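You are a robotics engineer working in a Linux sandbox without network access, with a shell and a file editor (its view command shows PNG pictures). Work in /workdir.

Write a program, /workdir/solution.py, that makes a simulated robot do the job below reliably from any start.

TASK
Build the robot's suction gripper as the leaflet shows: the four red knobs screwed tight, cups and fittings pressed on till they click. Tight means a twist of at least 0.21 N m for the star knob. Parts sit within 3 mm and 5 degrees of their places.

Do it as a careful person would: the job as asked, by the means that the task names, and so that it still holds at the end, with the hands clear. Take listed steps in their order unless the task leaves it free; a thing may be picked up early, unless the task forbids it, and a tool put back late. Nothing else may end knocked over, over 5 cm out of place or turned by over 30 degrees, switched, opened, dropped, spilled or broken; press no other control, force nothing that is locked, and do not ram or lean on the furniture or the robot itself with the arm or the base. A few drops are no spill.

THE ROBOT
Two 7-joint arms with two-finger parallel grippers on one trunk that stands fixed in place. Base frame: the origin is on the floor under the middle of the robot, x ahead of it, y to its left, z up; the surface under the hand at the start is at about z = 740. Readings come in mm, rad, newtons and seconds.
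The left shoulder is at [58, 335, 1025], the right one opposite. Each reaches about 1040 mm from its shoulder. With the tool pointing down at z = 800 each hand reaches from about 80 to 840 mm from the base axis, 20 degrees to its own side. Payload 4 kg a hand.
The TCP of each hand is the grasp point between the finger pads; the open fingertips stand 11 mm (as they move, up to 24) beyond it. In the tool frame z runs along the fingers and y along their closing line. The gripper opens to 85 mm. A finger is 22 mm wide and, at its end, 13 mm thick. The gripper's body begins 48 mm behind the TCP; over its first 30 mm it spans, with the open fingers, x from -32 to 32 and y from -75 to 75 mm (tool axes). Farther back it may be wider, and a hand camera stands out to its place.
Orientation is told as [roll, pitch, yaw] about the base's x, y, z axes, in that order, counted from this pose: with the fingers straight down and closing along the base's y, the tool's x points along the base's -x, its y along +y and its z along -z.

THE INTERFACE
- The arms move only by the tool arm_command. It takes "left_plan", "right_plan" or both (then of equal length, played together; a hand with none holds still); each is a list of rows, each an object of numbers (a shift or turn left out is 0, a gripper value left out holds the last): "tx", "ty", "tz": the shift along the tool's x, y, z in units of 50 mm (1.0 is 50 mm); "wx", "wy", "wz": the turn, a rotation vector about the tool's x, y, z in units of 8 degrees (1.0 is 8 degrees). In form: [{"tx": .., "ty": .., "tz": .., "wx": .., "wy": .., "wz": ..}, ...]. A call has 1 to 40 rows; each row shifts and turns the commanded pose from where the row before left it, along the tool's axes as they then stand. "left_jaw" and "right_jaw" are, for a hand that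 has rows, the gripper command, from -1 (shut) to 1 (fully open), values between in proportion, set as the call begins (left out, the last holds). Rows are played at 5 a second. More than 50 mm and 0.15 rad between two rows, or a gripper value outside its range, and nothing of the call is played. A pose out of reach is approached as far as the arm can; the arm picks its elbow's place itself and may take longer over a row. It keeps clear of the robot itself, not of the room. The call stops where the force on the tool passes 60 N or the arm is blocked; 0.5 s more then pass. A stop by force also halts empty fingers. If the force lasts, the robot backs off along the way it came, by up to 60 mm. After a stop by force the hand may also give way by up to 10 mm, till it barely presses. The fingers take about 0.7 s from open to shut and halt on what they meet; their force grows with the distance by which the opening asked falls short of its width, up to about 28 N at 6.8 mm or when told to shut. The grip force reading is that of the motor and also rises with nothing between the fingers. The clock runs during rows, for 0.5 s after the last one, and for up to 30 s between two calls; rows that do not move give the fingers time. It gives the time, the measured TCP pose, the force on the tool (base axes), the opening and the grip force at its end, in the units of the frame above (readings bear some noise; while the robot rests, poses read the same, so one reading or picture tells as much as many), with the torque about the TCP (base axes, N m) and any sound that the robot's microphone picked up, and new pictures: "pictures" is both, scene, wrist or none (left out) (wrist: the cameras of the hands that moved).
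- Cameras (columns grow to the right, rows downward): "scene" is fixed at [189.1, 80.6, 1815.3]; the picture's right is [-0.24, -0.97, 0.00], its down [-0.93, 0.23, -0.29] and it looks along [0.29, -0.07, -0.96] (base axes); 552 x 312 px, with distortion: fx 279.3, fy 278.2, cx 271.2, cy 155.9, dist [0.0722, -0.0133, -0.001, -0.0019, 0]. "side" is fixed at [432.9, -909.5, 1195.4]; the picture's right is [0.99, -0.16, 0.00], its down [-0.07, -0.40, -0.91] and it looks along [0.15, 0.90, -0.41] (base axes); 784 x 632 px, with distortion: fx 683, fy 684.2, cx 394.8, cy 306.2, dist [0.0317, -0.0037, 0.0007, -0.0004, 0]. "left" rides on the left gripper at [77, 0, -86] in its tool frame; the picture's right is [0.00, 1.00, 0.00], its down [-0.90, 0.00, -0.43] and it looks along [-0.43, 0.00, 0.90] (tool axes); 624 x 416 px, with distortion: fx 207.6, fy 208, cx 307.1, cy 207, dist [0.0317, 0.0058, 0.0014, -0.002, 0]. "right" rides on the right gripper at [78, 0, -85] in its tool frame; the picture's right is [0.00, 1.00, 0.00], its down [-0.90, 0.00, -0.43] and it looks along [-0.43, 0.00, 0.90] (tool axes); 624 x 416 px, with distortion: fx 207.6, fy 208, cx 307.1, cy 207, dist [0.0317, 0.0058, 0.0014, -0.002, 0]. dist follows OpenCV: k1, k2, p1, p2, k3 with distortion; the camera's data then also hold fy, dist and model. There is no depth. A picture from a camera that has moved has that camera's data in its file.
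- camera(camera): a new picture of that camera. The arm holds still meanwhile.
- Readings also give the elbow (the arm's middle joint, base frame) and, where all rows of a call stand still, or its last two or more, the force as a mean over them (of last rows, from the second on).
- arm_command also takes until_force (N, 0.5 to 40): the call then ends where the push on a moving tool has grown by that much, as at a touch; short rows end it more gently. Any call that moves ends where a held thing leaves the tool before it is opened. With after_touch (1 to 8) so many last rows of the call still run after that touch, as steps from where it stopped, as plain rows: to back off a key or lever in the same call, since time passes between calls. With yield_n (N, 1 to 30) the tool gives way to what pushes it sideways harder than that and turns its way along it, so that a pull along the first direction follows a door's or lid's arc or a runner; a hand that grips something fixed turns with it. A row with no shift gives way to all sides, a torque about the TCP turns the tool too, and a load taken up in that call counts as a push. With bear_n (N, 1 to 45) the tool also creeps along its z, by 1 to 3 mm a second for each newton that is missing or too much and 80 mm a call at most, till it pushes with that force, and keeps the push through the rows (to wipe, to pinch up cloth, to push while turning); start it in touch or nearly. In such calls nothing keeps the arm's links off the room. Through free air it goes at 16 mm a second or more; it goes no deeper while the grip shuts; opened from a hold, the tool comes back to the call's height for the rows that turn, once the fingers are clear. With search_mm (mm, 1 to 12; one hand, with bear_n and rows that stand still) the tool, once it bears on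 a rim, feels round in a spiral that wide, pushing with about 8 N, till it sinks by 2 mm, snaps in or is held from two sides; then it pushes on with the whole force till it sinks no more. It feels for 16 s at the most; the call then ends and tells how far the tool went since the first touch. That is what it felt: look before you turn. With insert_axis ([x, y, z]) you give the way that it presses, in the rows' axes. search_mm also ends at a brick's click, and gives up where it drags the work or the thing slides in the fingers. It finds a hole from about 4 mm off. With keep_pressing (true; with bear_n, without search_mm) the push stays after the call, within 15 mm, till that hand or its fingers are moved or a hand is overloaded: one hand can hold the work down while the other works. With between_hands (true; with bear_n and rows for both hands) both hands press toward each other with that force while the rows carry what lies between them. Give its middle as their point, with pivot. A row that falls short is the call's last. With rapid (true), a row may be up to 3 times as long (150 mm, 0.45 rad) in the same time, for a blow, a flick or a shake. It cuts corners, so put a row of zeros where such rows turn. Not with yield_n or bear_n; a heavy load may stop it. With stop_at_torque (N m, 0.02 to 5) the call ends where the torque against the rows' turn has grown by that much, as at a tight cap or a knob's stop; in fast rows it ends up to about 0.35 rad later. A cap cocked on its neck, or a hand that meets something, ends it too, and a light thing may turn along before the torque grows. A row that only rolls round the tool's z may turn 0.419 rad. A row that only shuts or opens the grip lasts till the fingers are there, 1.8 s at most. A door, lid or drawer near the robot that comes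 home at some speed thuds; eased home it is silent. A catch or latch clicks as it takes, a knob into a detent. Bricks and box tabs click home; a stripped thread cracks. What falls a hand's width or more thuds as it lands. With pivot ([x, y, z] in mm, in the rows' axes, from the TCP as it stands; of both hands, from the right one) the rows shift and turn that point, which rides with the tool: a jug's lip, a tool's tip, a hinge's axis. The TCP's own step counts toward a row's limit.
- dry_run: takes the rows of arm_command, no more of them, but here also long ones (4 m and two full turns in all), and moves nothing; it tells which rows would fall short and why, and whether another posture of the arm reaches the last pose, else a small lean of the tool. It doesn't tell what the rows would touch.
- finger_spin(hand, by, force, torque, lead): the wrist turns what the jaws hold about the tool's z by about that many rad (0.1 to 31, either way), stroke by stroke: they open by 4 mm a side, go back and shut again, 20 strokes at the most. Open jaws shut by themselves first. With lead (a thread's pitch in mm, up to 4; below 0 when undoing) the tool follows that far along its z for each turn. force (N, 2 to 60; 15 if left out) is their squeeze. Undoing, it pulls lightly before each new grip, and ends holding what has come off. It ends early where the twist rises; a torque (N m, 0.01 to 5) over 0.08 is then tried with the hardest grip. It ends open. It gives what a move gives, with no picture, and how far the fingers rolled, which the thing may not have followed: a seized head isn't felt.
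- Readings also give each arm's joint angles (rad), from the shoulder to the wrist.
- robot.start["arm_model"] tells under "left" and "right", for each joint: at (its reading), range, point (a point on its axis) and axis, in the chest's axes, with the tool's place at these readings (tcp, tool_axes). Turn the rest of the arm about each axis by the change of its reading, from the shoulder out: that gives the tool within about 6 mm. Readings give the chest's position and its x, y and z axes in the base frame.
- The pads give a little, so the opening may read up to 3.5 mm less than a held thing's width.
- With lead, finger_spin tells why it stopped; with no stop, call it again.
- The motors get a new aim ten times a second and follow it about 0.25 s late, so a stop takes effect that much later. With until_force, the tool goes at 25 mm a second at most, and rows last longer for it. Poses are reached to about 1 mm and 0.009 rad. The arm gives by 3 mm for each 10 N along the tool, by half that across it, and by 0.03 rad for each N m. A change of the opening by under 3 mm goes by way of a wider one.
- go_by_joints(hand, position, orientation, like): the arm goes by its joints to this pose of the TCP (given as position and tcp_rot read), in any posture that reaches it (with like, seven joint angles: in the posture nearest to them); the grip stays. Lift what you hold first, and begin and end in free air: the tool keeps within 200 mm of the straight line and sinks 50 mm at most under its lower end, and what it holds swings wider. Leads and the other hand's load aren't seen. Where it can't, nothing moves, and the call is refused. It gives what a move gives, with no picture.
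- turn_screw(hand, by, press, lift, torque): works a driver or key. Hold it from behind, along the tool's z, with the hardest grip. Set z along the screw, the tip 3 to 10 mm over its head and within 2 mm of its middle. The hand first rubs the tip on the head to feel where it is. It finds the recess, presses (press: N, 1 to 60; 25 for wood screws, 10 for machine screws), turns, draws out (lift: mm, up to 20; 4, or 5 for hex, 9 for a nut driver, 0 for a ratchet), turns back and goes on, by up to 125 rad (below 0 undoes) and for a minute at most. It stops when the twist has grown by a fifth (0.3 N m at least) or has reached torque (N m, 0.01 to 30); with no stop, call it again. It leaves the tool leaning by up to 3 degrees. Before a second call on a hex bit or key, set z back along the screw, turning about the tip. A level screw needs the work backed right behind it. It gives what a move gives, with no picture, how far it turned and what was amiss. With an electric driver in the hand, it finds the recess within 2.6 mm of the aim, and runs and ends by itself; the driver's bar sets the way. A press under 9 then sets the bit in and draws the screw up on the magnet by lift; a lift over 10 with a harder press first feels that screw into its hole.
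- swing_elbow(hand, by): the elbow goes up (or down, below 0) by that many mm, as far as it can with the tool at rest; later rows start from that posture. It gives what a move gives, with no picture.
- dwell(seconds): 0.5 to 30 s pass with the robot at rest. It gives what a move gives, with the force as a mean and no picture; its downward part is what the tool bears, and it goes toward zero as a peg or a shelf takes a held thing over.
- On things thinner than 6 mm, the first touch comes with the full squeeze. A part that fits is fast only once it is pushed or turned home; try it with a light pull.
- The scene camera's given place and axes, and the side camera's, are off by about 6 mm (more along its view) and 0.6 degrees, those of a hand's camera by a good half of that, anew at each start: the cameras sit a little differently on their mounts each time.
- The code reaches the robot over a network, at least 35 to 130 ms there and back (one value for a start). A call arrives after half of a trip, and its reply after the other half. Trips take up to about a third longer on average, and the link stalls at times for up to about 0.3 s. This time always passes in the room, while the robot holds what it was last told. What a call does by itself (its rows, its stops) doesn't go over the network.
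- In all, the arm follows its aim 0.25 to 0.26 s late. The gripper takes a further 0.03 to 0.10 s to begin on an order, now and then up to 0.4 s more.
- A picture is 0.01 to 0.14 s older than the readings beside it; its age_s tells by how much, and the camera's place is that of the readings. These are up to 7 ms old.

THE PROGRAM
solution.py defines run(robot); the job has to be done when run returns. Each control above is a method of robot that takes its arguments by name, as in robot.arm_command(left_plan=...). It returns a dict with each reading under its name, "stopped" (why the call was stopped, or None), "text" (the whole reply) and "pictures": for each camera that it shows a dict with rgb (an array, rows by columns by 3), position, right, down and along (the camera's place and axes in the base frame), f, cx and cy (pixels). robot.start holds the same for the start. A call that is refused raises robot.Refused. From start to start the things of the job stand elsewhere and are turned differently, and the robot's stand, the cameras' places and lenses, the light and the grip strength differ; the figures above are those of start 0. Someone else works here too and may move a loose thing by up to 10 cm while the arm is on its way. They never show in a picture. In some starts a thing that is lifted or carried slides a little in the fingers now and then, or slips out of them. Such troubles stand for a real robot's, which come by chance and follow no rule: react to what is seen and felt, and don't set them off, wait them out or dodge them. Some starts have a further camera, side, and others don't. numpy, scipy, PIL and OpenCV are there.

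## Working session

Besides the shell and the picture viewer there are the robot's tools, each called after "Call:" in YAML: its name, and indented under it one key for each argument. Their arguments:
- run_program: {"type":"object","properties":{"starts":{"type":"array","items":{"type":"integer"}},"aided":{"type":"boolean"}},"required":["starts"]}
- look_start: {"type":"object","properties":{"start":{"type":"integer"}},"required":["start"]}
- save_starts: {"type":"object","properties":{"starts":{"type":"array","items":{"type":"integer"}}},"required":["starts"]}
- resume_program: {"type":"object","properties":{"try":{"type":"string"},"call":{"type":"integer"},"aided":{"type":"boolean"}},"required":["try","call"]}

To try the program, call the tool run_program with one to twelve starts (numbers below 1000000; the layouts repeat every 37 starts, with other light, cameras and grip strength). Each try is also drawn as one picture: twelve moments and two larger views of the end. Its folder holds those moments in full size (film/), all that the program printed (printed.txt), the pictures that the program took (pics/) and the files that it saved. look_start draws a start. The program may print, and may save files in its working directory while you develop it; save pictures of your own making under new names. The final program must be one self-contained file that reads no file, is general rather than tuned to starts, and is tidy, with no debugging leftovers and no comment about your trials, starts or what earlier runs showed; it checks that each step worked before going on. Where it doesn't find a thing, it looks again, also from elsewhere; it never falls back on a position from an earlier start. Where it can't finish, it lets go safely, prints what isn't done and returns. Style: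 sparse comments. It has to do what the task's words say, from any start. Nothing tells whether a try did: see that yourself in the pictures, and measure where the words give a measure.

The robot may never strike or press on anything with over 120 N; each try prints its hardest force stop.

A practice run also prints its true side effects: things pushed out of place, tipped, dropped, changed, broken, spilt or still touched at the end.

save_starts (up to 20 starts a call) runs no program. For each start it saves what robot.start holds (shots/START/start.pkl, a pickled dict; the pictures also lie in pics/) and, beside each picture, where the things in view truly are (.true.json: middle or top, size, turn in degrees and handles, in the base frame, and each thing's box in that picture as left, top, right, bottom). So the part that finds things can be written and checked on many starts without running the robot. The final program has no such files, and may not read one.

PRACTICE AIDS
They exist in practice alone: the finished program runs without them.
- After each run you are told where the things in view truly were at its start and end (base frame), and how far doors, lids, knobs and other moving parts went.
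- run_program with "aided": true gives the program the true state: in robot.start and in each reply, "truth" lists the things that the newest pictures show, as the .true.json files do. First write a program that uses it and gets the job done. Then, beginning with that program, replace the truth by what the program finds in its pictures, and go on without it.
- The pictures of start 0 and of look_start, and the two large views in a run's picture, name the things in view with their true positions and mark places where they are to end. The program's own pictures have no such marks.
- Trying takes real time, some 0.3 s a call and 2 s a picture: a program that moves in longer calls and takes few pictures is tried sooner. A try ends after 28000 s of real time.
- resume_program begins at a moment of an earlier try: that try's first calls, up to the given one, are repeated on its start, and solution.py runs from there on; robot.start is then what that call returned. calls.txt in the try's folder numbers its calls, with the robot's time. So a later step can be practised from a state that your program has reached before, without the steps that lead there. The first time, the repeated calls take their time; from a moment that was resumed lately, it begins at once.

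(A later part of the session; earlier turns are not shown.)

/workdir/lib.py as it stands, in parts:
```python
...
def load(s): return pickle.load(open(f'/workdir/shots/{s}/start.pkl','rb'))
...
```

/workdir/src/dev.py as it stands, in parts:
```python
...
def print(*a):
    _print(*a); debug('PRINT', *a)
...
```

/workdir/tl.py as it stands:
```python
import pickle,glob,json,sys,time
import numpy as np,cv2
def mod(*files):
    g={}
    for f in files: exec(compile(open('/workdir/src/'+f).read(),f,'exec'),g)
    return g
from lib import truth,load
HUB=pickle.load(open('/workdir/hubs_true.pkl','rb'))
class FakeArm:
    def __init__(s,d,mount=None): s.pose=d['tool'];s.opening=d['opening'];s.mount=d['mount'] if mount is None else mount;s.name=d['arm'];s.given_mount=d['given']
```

```bash
cd /workdir; cat src/g_job.py
```

```text
# ---------------------------------------------------------------- the job

class Job:
    def __init__(self, robot):
        self.link = Link(robot)
        self.both = [Arm(self.link, name) for name in ("left", "right")]
        self.random = np.random.default_rng(0)
        self.arms, self.slots = [], []
        self.world = self.held = self.as_gripped = None

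    # ------------------------------------------------------------ moving

    def park(self, arm):
        if not arm.parked:
            if self.world and self.world.leaflet is not None:
                self.go(arm, arm.rest_pose(), alone=False)
            else:
                arm.move(at_height(arm.aim, max(arm.aim[2, 3], TABLE + 310)), arm.rest_pose())
            arm.parked = True

    def make_way_for(self, arm):
        self.park(self.both[self.both[0] is arm])

    def route(self, arm, goal, then=()):
        """A clear way to the goal from which the arm can also go on through further poses, or None."""
        self.make_way_for(arm)
        return self.own_route(arm, goal, then)

    def own_route(self, arm, goal, then=()):
        if self.held:
            balls, bodies = loaded_hand(self.held.part.kind, self.held.hold, self.held.width), self.world.bodies(self.held.part)
        else:
            balls, bodies = hand_balls(arm.opening), self.world.bodies()
        for way in itertools.islice(routes(arm, goal, balls, bodies, self.world.hub), 3):
            if arm.can_follow(way + list(then)):
                return way
        return None

    def follow(self, arm, way, opening=None):
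        arrived = arm.move(*way, opening=opening)
        self.check_grip()
        if not arrived:
            raise Trouble("the arm was stopped on its way")

    def go(self, arm, goal, then=(), alone=True):
        way = self.route(arm, goal, then) if alone else self.own_route(arm, goal)
        if way is None:
            raise Trouble("there is no clear way for the arm")
        self.follow(arm, way)

    # ------------------------------------------------------------ looking

    def find_hub(self):
        views = [View(picture) for name, picture in self.link.state["pictures"].items() if name != "side"]
        for attempt in range(3):
            hub = spot_plate(views)
            self.arms = [arm for arm in self.both if hub is not None
                         and arm.spare_reach(frame(hub[:3, 3] + UP * 130, TOOL_DOWN)) > -25]
            circled = [view for arm in self.arms for view in self.circle(arm, hub[:3, 3], attempt * 0.2)]
            hub = calibrate(hub, circled) if circled else None
            if hub is not None:
                self.world = World(face_filter_side(hub, circled))
                return circled
            for arm, y in itertools.product(self.both, (120, 380)):
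                views.append(self.look_down(arm, np.array([450 + 60 * attempt, arm.side * y, TABLE + 330]), 0))
        raise Trouble("the hub was not found")

    def circle(self, arm, centre, phase):
        self.make_way_for(arm)
        arm.move(at_height(arm.aim, max(arm.aim[2, 3], TABLE + 310)))
        for twist, z in ((0, 300), (-2.3, 200), (-0.8, 150), (0.8, 200), (2.3, 150)):
            yaw = arm.easy_yaw(centre) + arm.side * twist * (1 - phase)
            arm.move(arm.within_reach(frame(centre + UP * z - heading(yaw) * (z - 190) * 0.6, tool_axes(yaw))), opening=85)
            yield arm.look()

    def look_down(self, arm, spot, twist):
        self.make_way_for(arm)
        pose = arm.within_reach(frame(spot, tool_axes(arm.easy_yaw(spot) + twist)))
        arm.move(arm.within_reach(at_height(arm.aim, spot[2])), pose, opening=85)
        return arm.look()

    def survey(self):
        views = self.find_hub()
        world = self.world
        for side, y in itertools.product((-1, 1), (60, 270, 480)):
            arm, spot = max(self.arms, key=lambda arm: arm.side * side), apply(world.hub, (80, side * y, 305))
            twist = wrap(bearing(world.hub[:3, 1] * side) - arm.easy_yaw(spot))
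            views.append(self.look_down(arm, spot, np.clip(twist, -2.3, 2.3)))
        for arm in self.arms:
            own = [view for view in views if view.arm is arm]
            world.tints[arm] = table_tint(own, world.hub)
            arm.lens = [world.prepare(view) for view in own][0]
        world.find_leaflet(views)
        world.discover(views[::-1])
        self.slots = leaflet_steps(world.hub)
        self.search(views)

    def look(self, arm):
        view = self.world.prepare(arm.look())
        if not self.held:
            self.world.revise(view)
        return view

    def look_at(self, points, weights=None, earlier=None):
        weights = np.ones(len(points)) if weights is None else weights
        choices = [choice for arm in self.arms for choice in viewpoints(arm, points, weights, self.world, self.random, earlier)]
        for _, arm, pose in sorted(choices, key=lambda choice: -choice[0] * (0.85 if choice[1].parked else 1)):
            way = self.route(arm, pose)
            if way:
                self.follow(arm, way)
                if arm.opening < 80:
                    arm.set_jaws(85)
                return self.look(arm)
        raise Trouble("there is no place to look from")

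    def search(self, seen=()):
        """Looks for the missing parts: where they were last, under the plate, and all over the table."""
        world = self.world
        x, y = np.mgrid[TABLE_NEAR + 20:TABLE_FAR:22, -TABLE_SIDE + 20:TABLE_SIDE:22].reshape(2, -1)
        out = np.maximum(abs(x), abs(y))
        points = apply(world.hub, np.stack([x, y, np.where(out < 62, PLATE_TOP + 12, 16)], 1))
        weights = world.on_table(points) * np.where((out > 62) & (out < 105), 10.0, 0.3 if seen else 0.1)
        for kind in set(world.missing()) & set(world.last_seen):
            weights *= 1 + 2000 * np.exp(-length((points - world.last_seen[kind])[:, :2]) / 40) / np.where(weights > 1, 100, 1)
        for turn_number in range(len(seen) + 16):
            if not world.missing():
                return
            view = seen[turn_number] if turn_number < len(seen) else self.look_at(points, weights)
            if turn_number >= len(seen):
                world.discover([view], spills=not seen)
            weights *= 1 - 0.9 * visibility(view.arm, view.tool[None], points, world.hub)[0]

    def examine(self, part):
        """Settles from two sides how a part lies."""
        points = apply(part.pose, SKINS[part.kind][::5])
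        first = self.look_at(points)
        views = [first, self.look_at(points, earlier=first.pose[:3, 3])]
        if part in self.world.parts:
            self.world.settle(part, views)

    # ------------------------------------------------------------ gripping

    def check_grip(self):
        held = self.held
        if held and held.arm.opening < held.width - 6:
            self.held = None
            self.world.forget(held.part, held.arm.pose[:3, 3])
            raise Trouble(f"the {held.part.kind} slipped out of the fingers")

    def choose(self, plans, further=lambda plan: []):
        """Takes the hand to the first of the plans that the arm can carry out."""
        for plan in plans:
            tool = grip_pose(plan.part, plan.hold, plan.skew)
            out = shifted(tool, plan.way_out)
            way = self.route(plan.arm, shifted(tool, -65 * tool[:3, 2]), [tool, out, shifted(out, UP * 25)] + further(plan))
            if way:
                self.follow(plan.arm, way)
                return plan
        raise Trouble("the arm cannot take any of the planned grips")

    def pick(self, plan):
        arm, part, world = plan.arm, plan.part, self.world
        expected = part.pose
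        arm.set_jaws(plan.opening)
        self.look(arm)
        if part not in world.parts or length(apply(part.pose, SKINS[part.kind]).mean(0) - apply(expected, SKINS[part.kind]).mean(0)) > 5:
            raise Trouble(f"the {part.kind} is not where it was")
        if part.kind not in ALONG and part.upright:
            part.pose = frame(part.pose[:3, 3], expected[:3, :3])
        tool = grip_pose(part, plan.hold, plan.skew)
        arm.move(shifted(tool, -50 * tool[:3, 2]))
        if not arm.move(tool, step=10, until_force=6) or abs(arm.set_jaws(0) - plan.width + 0.5) > 3.5:
            arm.set_jaws(plan.opening)
            arm.shift(-55 * tool[:3, 2])
            part.sureness, part.examined = 0, False
            raise Trouble(f"the {part.kind} was not gripped")
        pose, closing = arm.pose @ inverse(plan.hold), arm.pose[:3, 1]
        miss = part.middle - apply(pose, MIDDLES[part.kind])
        part.pose = shifted(pose, (miss - closing * (miss @ closing)) * ([0, 0, 1] if plan.skew else 1))
        self.held = plan
        view = self.look(arm)
        window = world.window(view, part, 8)
        _, pose = refine([window], part.pose, np.array([[*np.cross(closing, UP), 0, 0, 0]]), step=1.5, finest=0.05)
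        match, _, pixels = window.judge(pose)
        debug("in-hand", part.kind, "match %.2f" % match, (pose[:3, 3] - part.pose[:3, 3]) @ arm.pose[:3, :3], "miss", miss @ arm.pose[:3, :3])
        if match > 0.8 and pixels > 150 and length(pose[:3, 3] - part.pose[:3, 3]) < 5:
            part.pose = pose
        self.held = plan._replace(hold=inverse(part.pose) @ arm.pose)
        self.as_gripped = view, Part(part.kind, part.pose)
        for way in [UP * 2.5, plan.way_out] * int(plan.way_out.any()) + [UP * 20]:
            clear = arm.shift(way, 8)
            self.check_grip()
            if not clear:
                raise Trouble(f"the {part.kind} caught on something")

    def check_hold(self):
        """Compares a picture of the held part with how it was gripped."""
        held = self.held
        arm, part = held.arm, held.part
        view = self.look(arm)
        self.check_grip()
        before, gripped = self.as_gripped
        if not slid(before, view, gripped):
            return True
        part.pose = arm.pose @ inverse(held.hold)
        x, y, z = arm.pose[:3, :3].T
        _, part.pose = refine([self.world.window(view, part, 20)], part.pose, np.array([[*z, 0, 0, 0], [0, 0, 0, *y / 20]]), step=3)
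        debug("refit", (inverse(arm.pose) @ part.pose @ held.hold)[:3, 3], np.degrees(turn_vector((inverse(arm.pose) @ part.pose @ held.hold)[:3, :3])))
        self.held = held._replace(hold=inverse(part.pose) @ arm.pose)
        self.as_gripped = view, Part(part.kind, part.pose)
        return False

    def release(self):
        held, self.held = self.held, None
        held.arm.set_jaws(held.opening)
        held.arm.shift(-30 * held.arm.aim[:3, 2], 8)
        held.arm.move(shifted(held.arm.aim, -25 * held.arm.aim[:3, 2]))

    def set_down(self, slot=None):
        held = self.held
        arm, part = held.arm, held.part
        for place in itertools.islice(free_places(self.world, self.slots, self.arms, arm, held, slot), 8):
            way = self.route(arm, shifted(place @ held.hold, UP * 25), [place @ held.hold])
            if way:
                break
        else:
            raise Trouble(f"there is no place to set the {part.kind} down")
        self.follow(arm, way)
        firm = self.check_hold()
        arm.move(shifted(place @ self.held.hold, UP * 14), step=10, until_force=3)
        arm.shift(-UP * (20 if firm else 30), 3, step=3)
        self.check_grip()
        part.pose = resting(part.kind, place[:3, :3], *apply(arm.pose @ inverse(self.held.hold), MIDDLES[part.kind])[:2])
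        part.sureness, part.examined = 0, firm and part.upright
        self.release()
        self.look(arm)

    # ------------------------------------------------------------ making room

    def forecast(self):
        """Goes through the open slots in thought; gives the plans for the first and the parts that will be hard to get at."""
        waiting = self.world.loose()
        built, first, blocked = self.world.bodies(*waiting), None, []
        for slot in (slot for slot in self.slots if not slot.part):
            parts = sorted((part for part in waiting if part.kind == slot.kind),
                           key=lambda part: length(part.middle - slot.pose[:3, 3]) + 200 * part.failures)
            plans = []
            for part in parts:
                plans = direct_plans(part, slot, self.arms, built + [b for other in waiting if other is not part for b in other.bodies()])
                if plans:
                    break
            if parts:
                waiting.remove(plans[0].part if plans else parts[0])
                blocked += [(parts[0], slot)] * (not plans)
            first = plans if first is None else first
            built = built + slot.bodies()
        return first, blocked

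    def rescue(self, part, slot, depth=2):
        """Moves a part, or else one that is in its way, to where it is easier to get at."""
        world = self.world
        if part.sureness < 0.3:
            self.look_at(apply(part.pose, SKINS[part.kind][::5]))
            if part not in world.parts:
                return
        booms = [boom for boom in world.loose("boom") if boom is not part and boom.upright]
        covered = abs(world.local(part.middle)[:2]).max() < PLATE_HALF + 12 and part.middle[2] < TABLE + PLATE_UNDER
        plans = loose_plans(part, self.arms, world.bodies(part))
        if covered and (not plans or plans[0].cost > 6.5 or part.failures % 2):
            strokes = rake_strokes(part, booms, self.arms, world.hub, world.bodies)
            if strokes:
                return self.rake(part, strokes)
        if plans:
            self.pick(self.choose(plans[:8] + plans[8::3]))
            return self.set_down(slot)
        near = sorted((other for other in world.loose() if other is not part), key=lambda other: length(other.middle - part.middle))
        for count in range(1, 6 * (depth > 0)):
            def without(*parts):
                return world.bodies(*parts, *near[:count])
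            if loose_plans(part, self.arms, without(part)) or covered and rake_strokes(part, booms, self.arms, world.hub, without):
                return self.rescue(near[count - 1], None, depth - 1)
        raise Trouble(f"the {part.kind} cannot be got at")

    def rake(self, part, strokes):
        plan = self.choose([stroke.plan for stroke in strokes], lambda plan: next(list(s.poses) for s in strokes if s.plan is plan))
        self.pick(plan)
        arm = plan.arm
        first, start, last = next(stroke.poses for stroke in strokes if stroke.plan is plan) @ inverse(plan.hold) @ self.held.hold
        self.go(arm, shifted(first, UP * 20))
        if not self.check_hold():
            raise Trouble("the boom slid in the fingers")
        arm.move(first)
        origin = arm.aim[:3, 3]
        if arm.move(start, step=10, until_force=5):
            origin = origin - start[:3, 3]
            arm.move(last, step=3, until_force=8)
            way = arm.aim[:3, 3] - start[:3, 3]
            part.pose, part.sureness, part.examined = shifted(part.pose, way * max(1 - 3 / (length(way) + 1e-9), 0)), 0, False
            arm.shift(-4 * way / (length(way) + 1e-9))
            origin = origin + arm.aim[:3, 3]
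        self.check_grip()
        arm.shift(origin - arm.aim[:3, 3])
        arm.shift(UP * 20)
        self.set_down()

    # ------------------------------------------------------------ fitting

    def mount(self, slot, plans):
        def over(plan, hold):
            return shifted(plan.place @ hold, UP * (slot.entry + 18))

        plans = sorted(plans, key=lambda plan: plan.cost + 0.8 * plan.arm.parked)
        plan = self.choose(plans[:8], lambda plan: [over(plan, plan.hold), plan.place @ plan.hold])
        self.pick(plan)
        arm, part = plan.arm, plan.part
        self.go(arm, over(plan, self.held.hold))
        if not self.check_hold():
            raise Trouble(f"the {part.kind} slid in the fingers")
        seat, errors = plan.place @ self.held.hold, []
        for height in (9, 6, 3):
            arm.move(shifted(seat, UP * (slot.entry + height)), step=5, until_force=5)
            errors.append(arm.pose[:3, 3] - arm.aim[:3, 3])
        aim = shifted(seat, -np.mean(errors, 0))
        self.link.sounds.clear()
        fit = {"boom": self.lay_boom, "knob": self.screw_knob}.get(part.kind, self.press_on)
        try:
            fit(arm, slot, seat, aim)
        except Trouble:
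            if self.held:
                arm.shift(UP * (seat[2, 3] + slot.entry + 18 - arm.aim[2, 3]), 10)
            raise
        part.pose, part.mounted, slot.part = shifted(slot.pose, -UP * 6 * (part.kind == "knob")), True, part
        self.release()

    def touch(self, arm, seat, aim, force):
        """Lowers the part onto its seat; tells how far above that it stopped."""
        arm.move(at_height(aim, arm.aim[2, 3]))
        arm.move(shifted(aim, -UP * 2.5), step=3, until_force=force)
        self.check_grip()
        debug("touch", arm.pose[:3, 3] - seat[:3, 3], arm.read("contact_force"))
        return arm.pose[2, 3] - seat[2, 3]

    def lay_boom(self, arm, slot, seat, aim):
        if self.touch(arm, seat, aim, 5) > 2:
            arm.bear([{}] * 5, bear_n=9, search_mm=4)
            if self.touch(arm, seat, frame((*arm.pose[:2, 3], aim[2, 3]), aim[:3, :3]), 6) > 2:
                raise Trouble("the boom did not go onto its stud")

    def holds_fast(self, arm):
        """Tries a light pull."""
        arm.move(at_height(arm.aim, arm.pose[2, 3]))
        before = arm.aim
        fast = not arm.shift(UP * 5, 3.5, step=1.5)
        self.check_grip()
        if fast:
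            arm.move(before)
        return fast

    def press_on(self, arm, slot, seat, aim):
        self.touch(arm, seat, aim, 5)
        for options in (dict(bear_n=22, search_mm=4), dict(bear_n=35)):
            if not self.link.heard("snap", "click") and ("search_mm" in options or arm.pose[2, 3] - seat[2, 3] < slot.entry - 3):
                arm.bear([{}] * 6, **options)
                self.check_grip()
                debug("press", arm.pose[:3, 3] - seat[:3, 3], self.link.sounds)
        if not self.link.heard("snap", "click") and not (arm.pose[2, 3] - seat[2, 3] < 2 and self.holds_fast(arm)):
            raise Trouble(f"the {slot.kind} did not click")

    def screw_knob(self, arm, slot, seat, aim):
        offsets = [heading(a) * r for r, n in ((0, 1), (1.4, 6), (2.6, 9)) for a in np.arange(n) * 2 * np.pi / n]
        for offset in offsets:
            if self.touch(arm, seat, shifted(aim, offset), 3) < 1.1:
                break
            arm.move(at_height(arm.aim, aim[2, 3] + 4.5))
        else:
            raise Trouble("the knob did not go onto its stud")
        stud = slot.pose[:3, 3]
        start = shifted(at_height(arm.aim, arm.pose[2, 3]), -UP)
        axis = stud + aim[:3, 3] - seat[:3, 3] + offset
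        turned = [frame(axis - UP * a / (2 * np.pi), turn_z(-a)) @ shifted(start, -axis) for a in np.linspace(0, STROKE, 30)]
        arm.play(arm.rows([arm.aim] + turned))
        arm.aim = turned[-1]
        if not self.holds_fast(arm):
            raise Trouble("the knob's thread did not take")
        self.tighten(arm, slot, frame((*(stud + aim[:3, 3] - seat[:3, 3])[:2], arm.aim[2, 3]), arm.aim[:3, :3]))

    def tighten(self, arm, slot, centred):
        def roll(angle):
            return [{}] * 3 + [{"wz": np.degrees(angle / 11) / 8}] * 11

        held, self.held = self.held, None
        arm.move(centred, opening=held.opening - 2)
        for _ in range(7):
            arm.play([{"tz": 0.667 / 50}] + roll(-STROKE)[1:], held.opening - 2)
            reply = arm.play(roll(STROKE), 0, stop_at_torque=0.2)
            arm.aim = shifted(arm.aim, -UP * 0.667)
            if reply["stopped"]:
                break
        for _ in range(4):
            reply = self.link.call("finger_spin", hand=arm.name, by=12, force=20, torque=0.29, lead=1)
            arm.aim, self.held = arm.pose, held
            if "torque asked" in (reply["stopped"] or ""):
                return
        self.held = None
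        raise Trouble("the knob did not get tight")

    # ------------------------------------------------------------ the whole

    def let_go(self):
        """After trouble: puts down what is held, if need be on the spot."""
        for _ in range(2):
            try:
                self.check_grip()
                if self.held:
                    self.set_down()
            except Trouble as trouble:
                print(f"{trouble}.")
        if self.held:
            arm, part = self.held.arm, self.held.part
            arm.shift(UP * (TABLE - arm.aim[2, 3]), 3)
            self.world.forget(part, arm.pose[:3, 3])
            self.release()

    def step(self, slot):
        world = self.world
        if world.last_seen or not world.loose(slot.kind):
            self.search()
            world.last_seen.clear()
        for part in world.loose():
            if not part.examined:
                return self.examine(part)
        plans, blocked = self.forecast()
        blocked = sorted((item for item in blocked if item[0].failures < 4 or item[1] is slot),
                         key=lambda item: (item[0].failures, -abs(world.local(item[0].middle)[:2]).max()))
        if not blocked and not plans:
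            raise Trouble(f"no {slot.kind} was found")
        part = blocked[0][0] if blocked else plans[0].part
        debug("step", slot.kind, part.kind, world.local(part.middle), "blocked", len(blocked))
        try:
            self.rescue(*blocked[0]) if blocked else self.mount(slot, plans)
        except Trouble:
            part.failures += 1
            raise

    def build(self):
        self.survey()
        for slot in self.slots:
            troubles = 0
            for _ in range(60):
                if slot.part or troubles >= 14:
                    break
                try:
                    self.step(slot)
                except Trouble as trouble:
                    print(f"{trouble}; trying again.")
                    troubles += 1
                    self.let_go()
            if not slot.part:
                raise Trouble(f"a {slot.kind} could not be fitted")


def run(robot):
    job = Job(robot)
    try:
        job.build()
    except Trouble as trouble:
        print(f"Stopping: {trouble}.")
    for arm in job.both:
        try:
            job.park(arm)
        except Trouble:
            arm.shift(UP * 100)
    undone = [slot.kind for slot in job.slots if not slot.part] if job.slots else list(COUNTS)
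    print("Not fitted: " + ", ".join(undone) + "." if undone else "The gripper is built.")
```

```bash
cd /workdir; cat lg.sh; cat sv.py; ls runs; grep -n '^####' runs/018_start20/log.txt | cut -c1-170 | sed -n 1,200p | grep -v 'slid\|in-hand\|touch' | head -120
```

```text
# lg.sh run from count : compact log
grep -n "" runs/$1/log.txt | sed -n "$2,+$3p" | sed -E 's/ arm_co//; s/; the commanded pose.*//; s/the force on the tool changed by as much as was asked/TOUCH/; s/\(left hand\)|\(right hand\)//; s/, /,/g' | cut -c1-${4:-210}
# sv.py run cols scale crop(x0,y0,x1,y1|-) idx...
import sys,pickle,cv2,numpy as np
r,cols,sc,crop=sys.argv[1],int(sys.argv[2]),float(sys.argv[3]),sys.argv[4];ims=[]
for i in sys.argv[5:]:
    d=pickle.load(open(f'runs/{r}/v{int(i):03d}.pkl','rb'));im=d['pic']['rgb'][:,:,::-1].copy()
    if crop!='-': x0,y0,x1,y1=map(int,crop.split(','));im=im[y0:y1,x0:x1]
    im=cv2.resize(im,None,fx=sc,fy=sc,interpolation=cv2.INTER_CUBIC);cv2.putText(im,i,(4,16),0,.6,(0,255,255),2);ims.append(im)
while len(ims)%cols: ims.append(ims[0]*0)
cv2.imwrite('v/a.png',np.vstack([np.hstack(ims[k:k+cols]) for k in range(0,len(ims),cols)]))
003_start0
004_start0
005_start0
006_start0
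007_start0
008_start0
009_start0
010_start0
011_start0
012_start0
013_start0
014_start0
015_start0
016_start1
016_start16
016_start2
016_start33
017_start20
017_start24
018_start20
018_start24
38:#### 92 step boom silencer [-125.33 -112.14   19.  ] blocked 1
43:#### 118 pick silencer right cost 0.2 lean 0 [0. 0. 0.]
64:#### 139 step boom boom [  7.76 221.14   9.4 ] blocked 0
69:#### 147 pick boom left cost 1.1 lean 0 [0. 0. 0.]
92:#### 173 step boom boom [-84.17 161.41   9.4 ] blocked 0
95:#### 179 pick boom left cost 0.9 lean 0 [0. 0. 0.]
118:#### 202 step boom boom [205.27 209.9    9.4 ] blocked 0
121:#### 205 pick boom left cost 0.7 lean 0 [0. 0. 0.]
151:#### 238 step boom boom [ 85.04 385.93   9.4 ] blocked 0
154:#### 241 pick boom left cost 1.4 lean 0 [0. 0. 0.]
178:#### 266 step knob knob [-19.86 134.86  10.  ] blocked 0
181:#### 273 pick knob left cost 2.0 lean 0 [0. 0. 0.]
229:#### 413 step knob knob [ 153.98 -109.44   10.  ] blocked 0
234:#### 424 pick knob right cost 0.1 lean 0 [0. 0. 0.]
247:#### 440 refit [ 1.15 -0.   -0.06] [ 0.   -2.78 -0.  ]
262:#### 453 step knob knob [117.58 221.73  10.  ] blocked 0
267:#### 462 pick knob left cost 0.0 lean 0 [0. 0. 0.]
280:#### 478 refit [ 2.77 -0.   -1.03] [-0.   -8.59  0.  ]
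287:#### 483 refit [0.15 0.   0.01] [ 0.   -0.51  0.  ]
303:#### 501 settle knob 1682.6079351200551 1512.7155018939593 1688.8456910642892 [0. 0. 1.] [ 0.06 -0.    1.  ] [array([  0.95,   1.  , 997.11]), array([  0.96,   1.  , 
304:#### 501 step knob knob [111.7  294.69  10.  ] blocked 0
307:#### 508 pick knob left cost 0.0 lean 0 [0. 0. 0.]
320:#### 523 refit [ 3.31  0.   -1.78] [ 0.   -8.35 -0.  ]
327:#### 528 refit [-0.05 -0.    0.37] [-0.    0.13  0.  ]
343:#### 545 settle knob 1634.0737135584654 1461.3899187684144 1643.5541535089096 [0. 0. 1.] [0.01 0.03 1.  ] [array([  0.97,   1.  , 771.75]), array([  0.94,   1.  , 929
344:#### 545 step knob knob [ 213.9 -103.1   10. ] blocked 0
349:#### 555 pick knob right cost 0.4 lean 0 [0. 0. 0.]
362:#### 571 refit [0.84 0.   1.01] [ 0.   -2.12 -0.  ]
377:#### 584 step knob knob [212.72  98.28  10.  ] blocked 0
382:#### 593 pick knob left cost 0.4 lean 0 [0. 0. 0.]
395:#### 609 refit [ 2.89 -0.   -0.99] [ 0.   -6.79  0.  ]
402:#### 612 refit [-0.56  0.    0.18] [-0.    1.36  0.  ]
418:#### 628 settle knob 2096.129731372151 1932.9721202952687 2125.2347051585602 [0. 0. 1.] [-0.03 -0.03  1.  ] [array([   0.94,    1.  , 1109.51]), array([   0.9 ,    1.
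419:#### 628 step knob knob [163.38 171.91  10.  ] blocked 0
422:#### 632 pick knob left cost 0.1 lean 0 [0. 0. 0.]
435:#### 646 refit [ 3.05 -0.   -0.76] [-0.  -7.4 -0. ]
442:#### 651 refit [0.6  0.   0.06] [ 0.   -1.49 -0.  ]
458:#### 671 settle knob 1902.8920418262062 1712.9852493985468 1908.0707665210314 [0. 0. 1.] [ 0.   -0.02  1.  ] [array([   0.95,    1.  , 1064.74]), array([  0.94,   1. 
459:#### 671 step knob knob [ 213.79 -101.35   10.  ] blocked 0
464:#### 682 pick knob right cost 0.4 lean 0 [0. 0. 0.]
477:#### 698 refit [ 0.43 -0.    1.17] [ 0.   -1.14 -0.  ]
492:#### 712 step knob knob [212.05  97.65  10.  ] blocked 0
497:#### 722 pick knob left cost 0.3 lean 0 [0. 0. 0.]
510:#### 738 refit [ 3.94 -0.   -0.29] [-0.   -9.57 -0.  ]
517:#### 742 refit [-0.1  -0.   -0.02] [-0.    0.25 -0.  ]
533:#### 762 settle knob 2065.5316147532935 1829.7239087897137 2081.3928826726997 [0. 0. 1.] [ 0.05 -0.01  1.  ] [array([   0.95,    1.  , 1087.09]), array([   0.97,    1
534:#### 762 step knob knob [163.88 173.18  10.  ] blocked 0
537:#### 769 pick knob left cost 0.1 lean 0 [0. 0. 0.]
545:#### 780 PRINT the knob was not gripped; trying again.
553:#### 789 settle knob 0.0 0.0 0.0 [0. 0. 1.] [0. 0. 1.] [array([0., 0., 0.]), array([0., 0., 0.])]
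554:#### 789 step knob knob [ 214.22 -103.89   10.  ] blocked 0
559:#### 798 pick knob right cost 0.4 lean 0 [0. 0. 0.]
572:#### 814 refit [0.81 0.   0.03] [-0.   -2.03 -0.  ]
587:#### 827 step knob knob [215.39  97.74  10.  ] blocked 0
592:#### 837 pick knob left cost 0.6 lean 0 [0. 0. 0.]
640:#### 978 step knob knob [103.29 216.35  10.  ] blocked 0
643:#### 982 pick knob left cost 0.0 lean 0 [0. 0. 0.]
651:#### 992 PRINT the knob was not gripped; trying again.
659:#### 1000 settle knob 0.0 0.0 0.0 [0. 0. 1.] [0. 0. 1.] [array([0., 0., 0.]), array([0., 0., 0.])]
660:#### 1000 step knob knob [  4.8  267.36  10.  ] blocked 0
663:#### 1004 pick knob left cost 0.0 lean 0 [0. 0. 0.]
671:#### 1016 PRINT the knob was not gripped; trying again.
679:#### 1024 settle knob 0.0 0.0 0.0 [0. 0. 1.] [0. 0. 1.] [array([0., 0., 0.]), array([0., 0., 0.])]
680:#### 1024 step knob knob [ 211.4  -102.57   10.  ] blocked 0
685:#### 1033 pick knob right cost 0.2 lean 0 [0. 0. 0.]
698:#### 1050 refit [0.26 0.   1.24] [-0.   -0.67 -0.  ]
713:#### 1063 step knob knob [-161.95  170.86   10.  ] blocked 0
716:#### 1066 pick knob right cost 0.0 lean 0 [0. 0. 0.]
764:#### 1195 step knob knob [-74.77 394.3   10.  ] blocked 0
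769:#### 1203 pick knob left cost 0.0 lean 0 [0. 0. 0.]
777:#### 1214 PRINT the knob was not gripped; trying again.
785:#### 1224 settle knob 0.0 0.0 0.0 [0. 0. 1.] [0. 0. 1.] [array([0., 0., 0.]), array([0., 0., 0.])]
786:#### 1224 step knob knob [-173.26  445.31   10.  ] blocked 0
789:#### 1228 pick knob left cost 0.0 lean 0 [0. 0. 0.]
797:#### 1239 PRINT the knob was not gripped; trying again.
805:#### 1247 settle knob 0.0 0.0 0.0 [0. 0. 1.] [0. 0. 1.] [array([0., 0., 0.]), array([0., 0., 0.])]
806:#### 1247 step knob knob [-277.93  506.56   10.  ] blocked 1
809:#### 1252 pick knob left cost 0.8 lean 10 [0. 0. 0.]
817:#### 1262 PRINT the knob was not gripped; trying again.
825:#### 1270 settle knob 0.0 0.0 0.0 [0. 0. 1.] [0. 0. 1.] [array([0., 0., 0.]), array([0., 0., 0.])]
826:#### 1270 step knob knob [-382.61  567.81   10.  ] blocked 1
829:#### 1275 pick knob left cost 0.8 lean 10 [0. 0. 0.]
837:#### 1286 PRINT the knob was not gripped; trying again.
845:#### 1294 settle knob 0.0 0.0 0.0 [0. 0. 1.] [0. 0. 1.] [array([0., 0., 0.]), array([0., 0., 0.])]
846:#### 1294 step knob knob [-324.3   466.28   10.  ] blocked 1
851:#### 1307 pick knob right cost 1.1 lean 20 [0. 0. 0.]
854:#### 1309 PRINT the knob is not where it was; trying again.
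865:#### 1330 settle knob 780.356717413708 740.753539440793 812.8891803214251 [0. 0. 1.] [-0.05  0.04  1.  ] [array([  0.98,   1.  , 791.07]), array([0., 0., 0.])]
866:#### 1330 step knob knob [122.88  87.1   10.  ] blocked 1
871:#### 1341 pick knob left cost 2.1 lean 10 [20.  0.  0.]
886:#### 1359 refit [-4.06  0.   -1.78] [0.   9.81 0.  ]
902:#### 1377 settle knob 1728.1458328018985 1535.0724040888197 1730.3729471006595 [0. 0. 1.] [0.01 0.02 1.  ] [array([  0.95,   1.  , 926.77]), array([  0.98,   1.  , 84
903:#### 1377 step knob knob [213.96 100.74  10.  ] blocked 0
906:#### 1381 pick knob left cost 0.4 lean 0 [0. 0. 0.]
954:#### 1521 step cup cup [-154.17   45.76   15.  ] blocked 0
957:#### 1524 pick cup left cost 0.2 lean 0 [0. 0. 0.]
970:#### 1538 refit [ 0.83  0.   -0.38] [ 0.   -2.61 -0.  ]
```

```bash
cd /workdir; nproc; free -g | head -2; cat q2.py; python - <<'E'
import pickle,glob,numpy as np
np.set_printoptions(suppress=True,precision=2,linewidth=200)
for d in sorted(glob.glob('shots/*'),key=lambda s:int(s.split('/')[1])):
    s=pickle.load(open(d+'/start.pkl','rb'))
    print(d,np.round(s['left_joint angles'],1),np.round(s['left_position']),np.round(s['right_joint angles'],1),np.round(s['right_position']))
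E
```

```text
2
               total        used        free      shared  buff/cache   available
Mem:               3           0           3           0           0           3
from tl import *
g=mod('a_geo.py','b_parts.py','c_cam.py','d_see.py');g['debug']=print;globals().update(g)
def V(r,i):
    d=pickle.load(open(f'runs/{r}/v{i:03d}.pkl','rb'));v=View(d['pic'],FakeArm(d));v.hand=hand_silhouette(v);return v,d
for r,a,bs,k in(('017_start20',17,[18],'silencer'),('017_start20',23,[24,25],'boom')):
    v,d=V(r,a);t=min([t for t in d['truth'] if k in t['name']],key=lambda t:length(np.array(t['centre'])-v.tool[:3,3]))
    p=Part(k,resting(k,turn_z(np.radians(t['yaw'])),*t['centre'][:2]))
    for b in bs:
        u,_=V(r,b);print(slid(v,u,p));u.rgb=np.roll(u.rgb,-2,0);print(slid(v,u,p));u.rgb=np.roll(u.rgb,-20,0);print(slid(v,u,p))
shots/0 [-0.4  0.4 -0.8  1.4  0.3  1.4  2.7] [ 485.  245. 1066.] [-0.   0.3 -0.7  1.4  0.2  1.5  2.5] [ 436. -146. 1089.]
shots/1 [ 0.2  0.1  0.8  1.6 -0.1  1.5 -2.6] [ 390.  491. 1104.] [ 0.9  0.5  0.   1.4 -0.   1.3  2.3] [372.  60. 992.]
shots/2 [ 0.4  0.3 -0.4  1.5  0.1  1.3  2.3] [ 374.   38. 1035.] [-0.8  0.7 -1.5  1.6  0.7  1.5  2.4] [ 451. -303. 1044.]
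shots/3 [-0.7  0.5 -1.3  1.5  0.5  1.5  2.5] [ 462.  285. 1064.] [ 0.3  0.4 -0.4  1.3  0.2  1.4  2.4] [ 452.  -83. 1059.]
shots/4 [ 0.4  0.4 -0.3  1.1  0.1  1.6  2.5] [ 455.   66. 1116.] [-0.7  0.5 -1.4  1.4  0.5  1.6  2.5] [ 469. -275. 1091.]
shots/5 [-0.2  0.4 -0.9  1.4  0.3  1.5  2.4] [ 434.  153. 1096.] [-0.1  0.3 -0.8  1.5  0.2  1.4  2.5] [ 433. -154. 1068.]
shots/6 [-0.   0.2 -0.5  1.5  0.1  1.4  2.6] [ 425.  176. 1072.] [-0.2  0.3 -0.8  1.5  0.2  1.4  2.5] [ 427. -170. 1078.]
shots/7 [-0.3  0.6 -1.1  1.3  0.5  1.5  2.4] [ 510.  188. 1049.] [-0.5  0.3 -1.1  1.5  0.3  1.5  2.5] [ 410. -209. 1116.]
shots/8 [-0.3  0.4 -0.7  1.5  0.3  1.3  2.7] [ 486.  244. 1028.] [-0.1  0.5 -0.8  1.3  0.4  1.4  2.5] [ 516. -170. 1040.]
shots/9 [ 0.4  0.5  0.9  1.4 -0.4  1.4 -2.7] [ 534.  393. 1030.] [ 0.1  0.4 -0.6  1.4  0.2  1.4  2.4] [ 448. -101. 1043.]
shots/10 [ 0.2  0.4 -0.5  1.3  0.2  1.5  2.5] [ 446.  111. 1101.] [-0.6  0.6 -1.3  1.5  0.6  1.5  2.4] [ 482. -252. 1044.]
shots/11 [-0.1  0.2 -0.6  1.6  0.1  1.4  2.7] [ 416.  196. 1072.] [-0.5  0.5 -1.   1.5  0.4  1.4  2.6] [ 480. -256. 1045.]
shots/12 [-0.   0.4 -0.4  1.4  0.2  1.4  2.7] [ 500.  213. 1061.] [-0.5  0.6 -1.2  1.5  0.5  1.4  2.4] [ 483. -250. 1029.]
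shots/13 [-0.6  0.5 -1.4  1.5  0.5  1.6  2.3] [ 416.  197. 1092.] [-0.6  0.3 -1.3  1.6  0.3  1.5  2.5] [ 404. -219. 1090.]
shots/14 [-0.2  0.4 -0.7  1.4  0.3  1.4  2.7] [ 496.  222. 1052.] [ 0.1  0.3 -0.5  1.4  0.2  1.5  2.5] [ 437. -143. 1106.]
shots/15 [ 0.1  0.3 -0.5  1.4  0.1  1.5  2.6] [ 434.  152. 1088.] [-0.6  0.4 -1.3  1.5  0.3  1.5  2.4] [ 410. -207. 1098.]
shots/16 [ 0.2  0.3 -0.4  1.3  0.1  1.6  2.5] [ 445.  117. 1119.] [-0.6  0.6 -1.4  1.5  0.6  1.6  2.4] [ 473. -268. 1065.]
shots/17 [ 0.1  0.3 -0.5  1.5  0.2  1.4  2.5] [ 435.  149. 1058.] [-0.   0.3 -0.6  1.4  0.2  1.5  2.5] [ 435. -149. 1095.]
shots/18 [ 0.3  0.4 -0.4  1.3  0.1  1.5  2.5] [ 451.   90. 1078.] [-0.8  0.7 -1.5  1.6  0.7  1.5  2.4] [ 458. -293. 1036.]
shots/19 [ 0.1  0.3 -0.6  1.3  0.2  1.5  2.5] [ 443.  124. 1092.] [-0.7  0.6 -1.3  1.6  0.6  1.5  2.5] [ 462. -286. 1044.]
shots/20 [-0.1  0.4 -0.5  1.4  0.2  1.4  2.7] [ 495.  224. 1046.] [ 0.1  0.3 -0.6  1.4  0.2  1.5  2.5] [ 441. -131. 1079.]
shots/21 [-0.6  0.5 -1.2  1.4  0.4  1.6  2.6] [ 469.  274. 1092.] [-0.   0.3 -0.6  1.4  0.2  1.5  2.5] [ 435. -149. 1094.]
shots/22 [-0.   0.2 -0.5  1.5  0.1  1.4  2.6] [ 425.  177. 1086.] [-0.5  0.5 -1.2  1.4  0.5  1.5  2.5] [ 481. -254. 1079.]
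shots/23 [-0.7  0.4 -1.2  1.4  0.4  1.5  2.7] [ 459.  291. 1096.] [-0.1  0.5 -0.8  1.3  0.4  1.4  2.5] [ 515. -174. 1028.]
shots/24 [ 2.4 -0.8  1.5  1.6  0.8  1.6  2.2] [ 476.  263. 1035.] [ 0.3  0.4 -0.4  1.3  0.1  1.5  2.5] [ 450.  -96. 1097.]
shots/25 [ 0.2  0.3 -0.4  1.3  0.1  1.6  2.5] [ 441.  129. 1116.] [-0.9  0.7 -1.6  1.6  0.7  1.5  2.4] [ 443. -314. 1038.]
shots/26 [-0.5  0.4 -0.9  1.5  0.3  1.4  2.7] [ 469.  274. 1056.] [ 0.   0.6 -0.7  1.3  0.4  1.4  2.5] [ 528. -126. 1020.]
shots/27 [-0.2  0.3 -0.5  1.5  0.2  1.4  2.8] [ 474.  265. 1049.] [-0.1  0.3 -0.7  1.4  0.2  1.5  2.5] [ 431. -161. 1110.]
shots/28 [-0.1  0.3 -0.7  1.5  0.2  1.4  2.5] [ 432.  158. 1053.] [ 0.   0.3 -0.6  1.3  0.2  1.6  2.5] [ 434. -153. 1119.]
shots/29 [-0.2  0.2 -0.7  1.5  0.1  1.5  2.7] [ 411.  206. 1119.] [-0.1  0.3 -0.7  1.5  0.2  1.4  2.5] [ 435. -149. 1055.]
shots/30 [-0.6  0.4 -1.5  1.4  0.4  1.6  2.3] [ 410.  209. 1122.] [-0.5  0.5 -1.2  1.4  0.5  1.5  2.5] [ 488. -240. 1060.]
shots/31 [-0.2  0.4 -0.5  1.4  0.2  1.4  2.8] [ 489.  236. 1050.] [-0.4  0.5 -1.1  1.4  0.5  1.5  2.5] [ 494. -227. 1054.]
shots/32 [ 0.   0.5 -0.6  1.3  0.3  1.4  2.5] [ 520.  158. 1020.] [-0.5  0.4 -1.3  1.5  0.4  1.5  2.4] [ 414. -201. 1081.]
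shots/33 [ 0.8  0.4  0.   1.2 -0.   1.6  2.3] [ 376.   -7. 1113.] [-0.4  0.   0.1  1.6 -0.   1.5 -2.6] [ 340. -493. 1105.]
shots/34 [ 0.1  0.3 -0.5  1.4  0.2  1.5  2.5] [ 439.  137. 1095.] [-0.2  0.3 -0.8  1.4  0.2  1.6  2.6] [ 424. -178. 1120.]
shots/35 [ 0.4  0.6 -0.3  0.8  0.2  1.7  2.6] [ 539.   65. 1110.] [ 1.9 -0.6  1.3  1.6  0.6  1.7  2.5] [ 406. -362. 1117.]
shots/36 [ 0.6  0.5  1.1  1.5 -0.5  1.5 -2.6] [ 520.  350. 1035.] [ 0.1  0.3 -0.6  1.4  0.2  1.5  2.5] [ 441. -131. 1091.]
```

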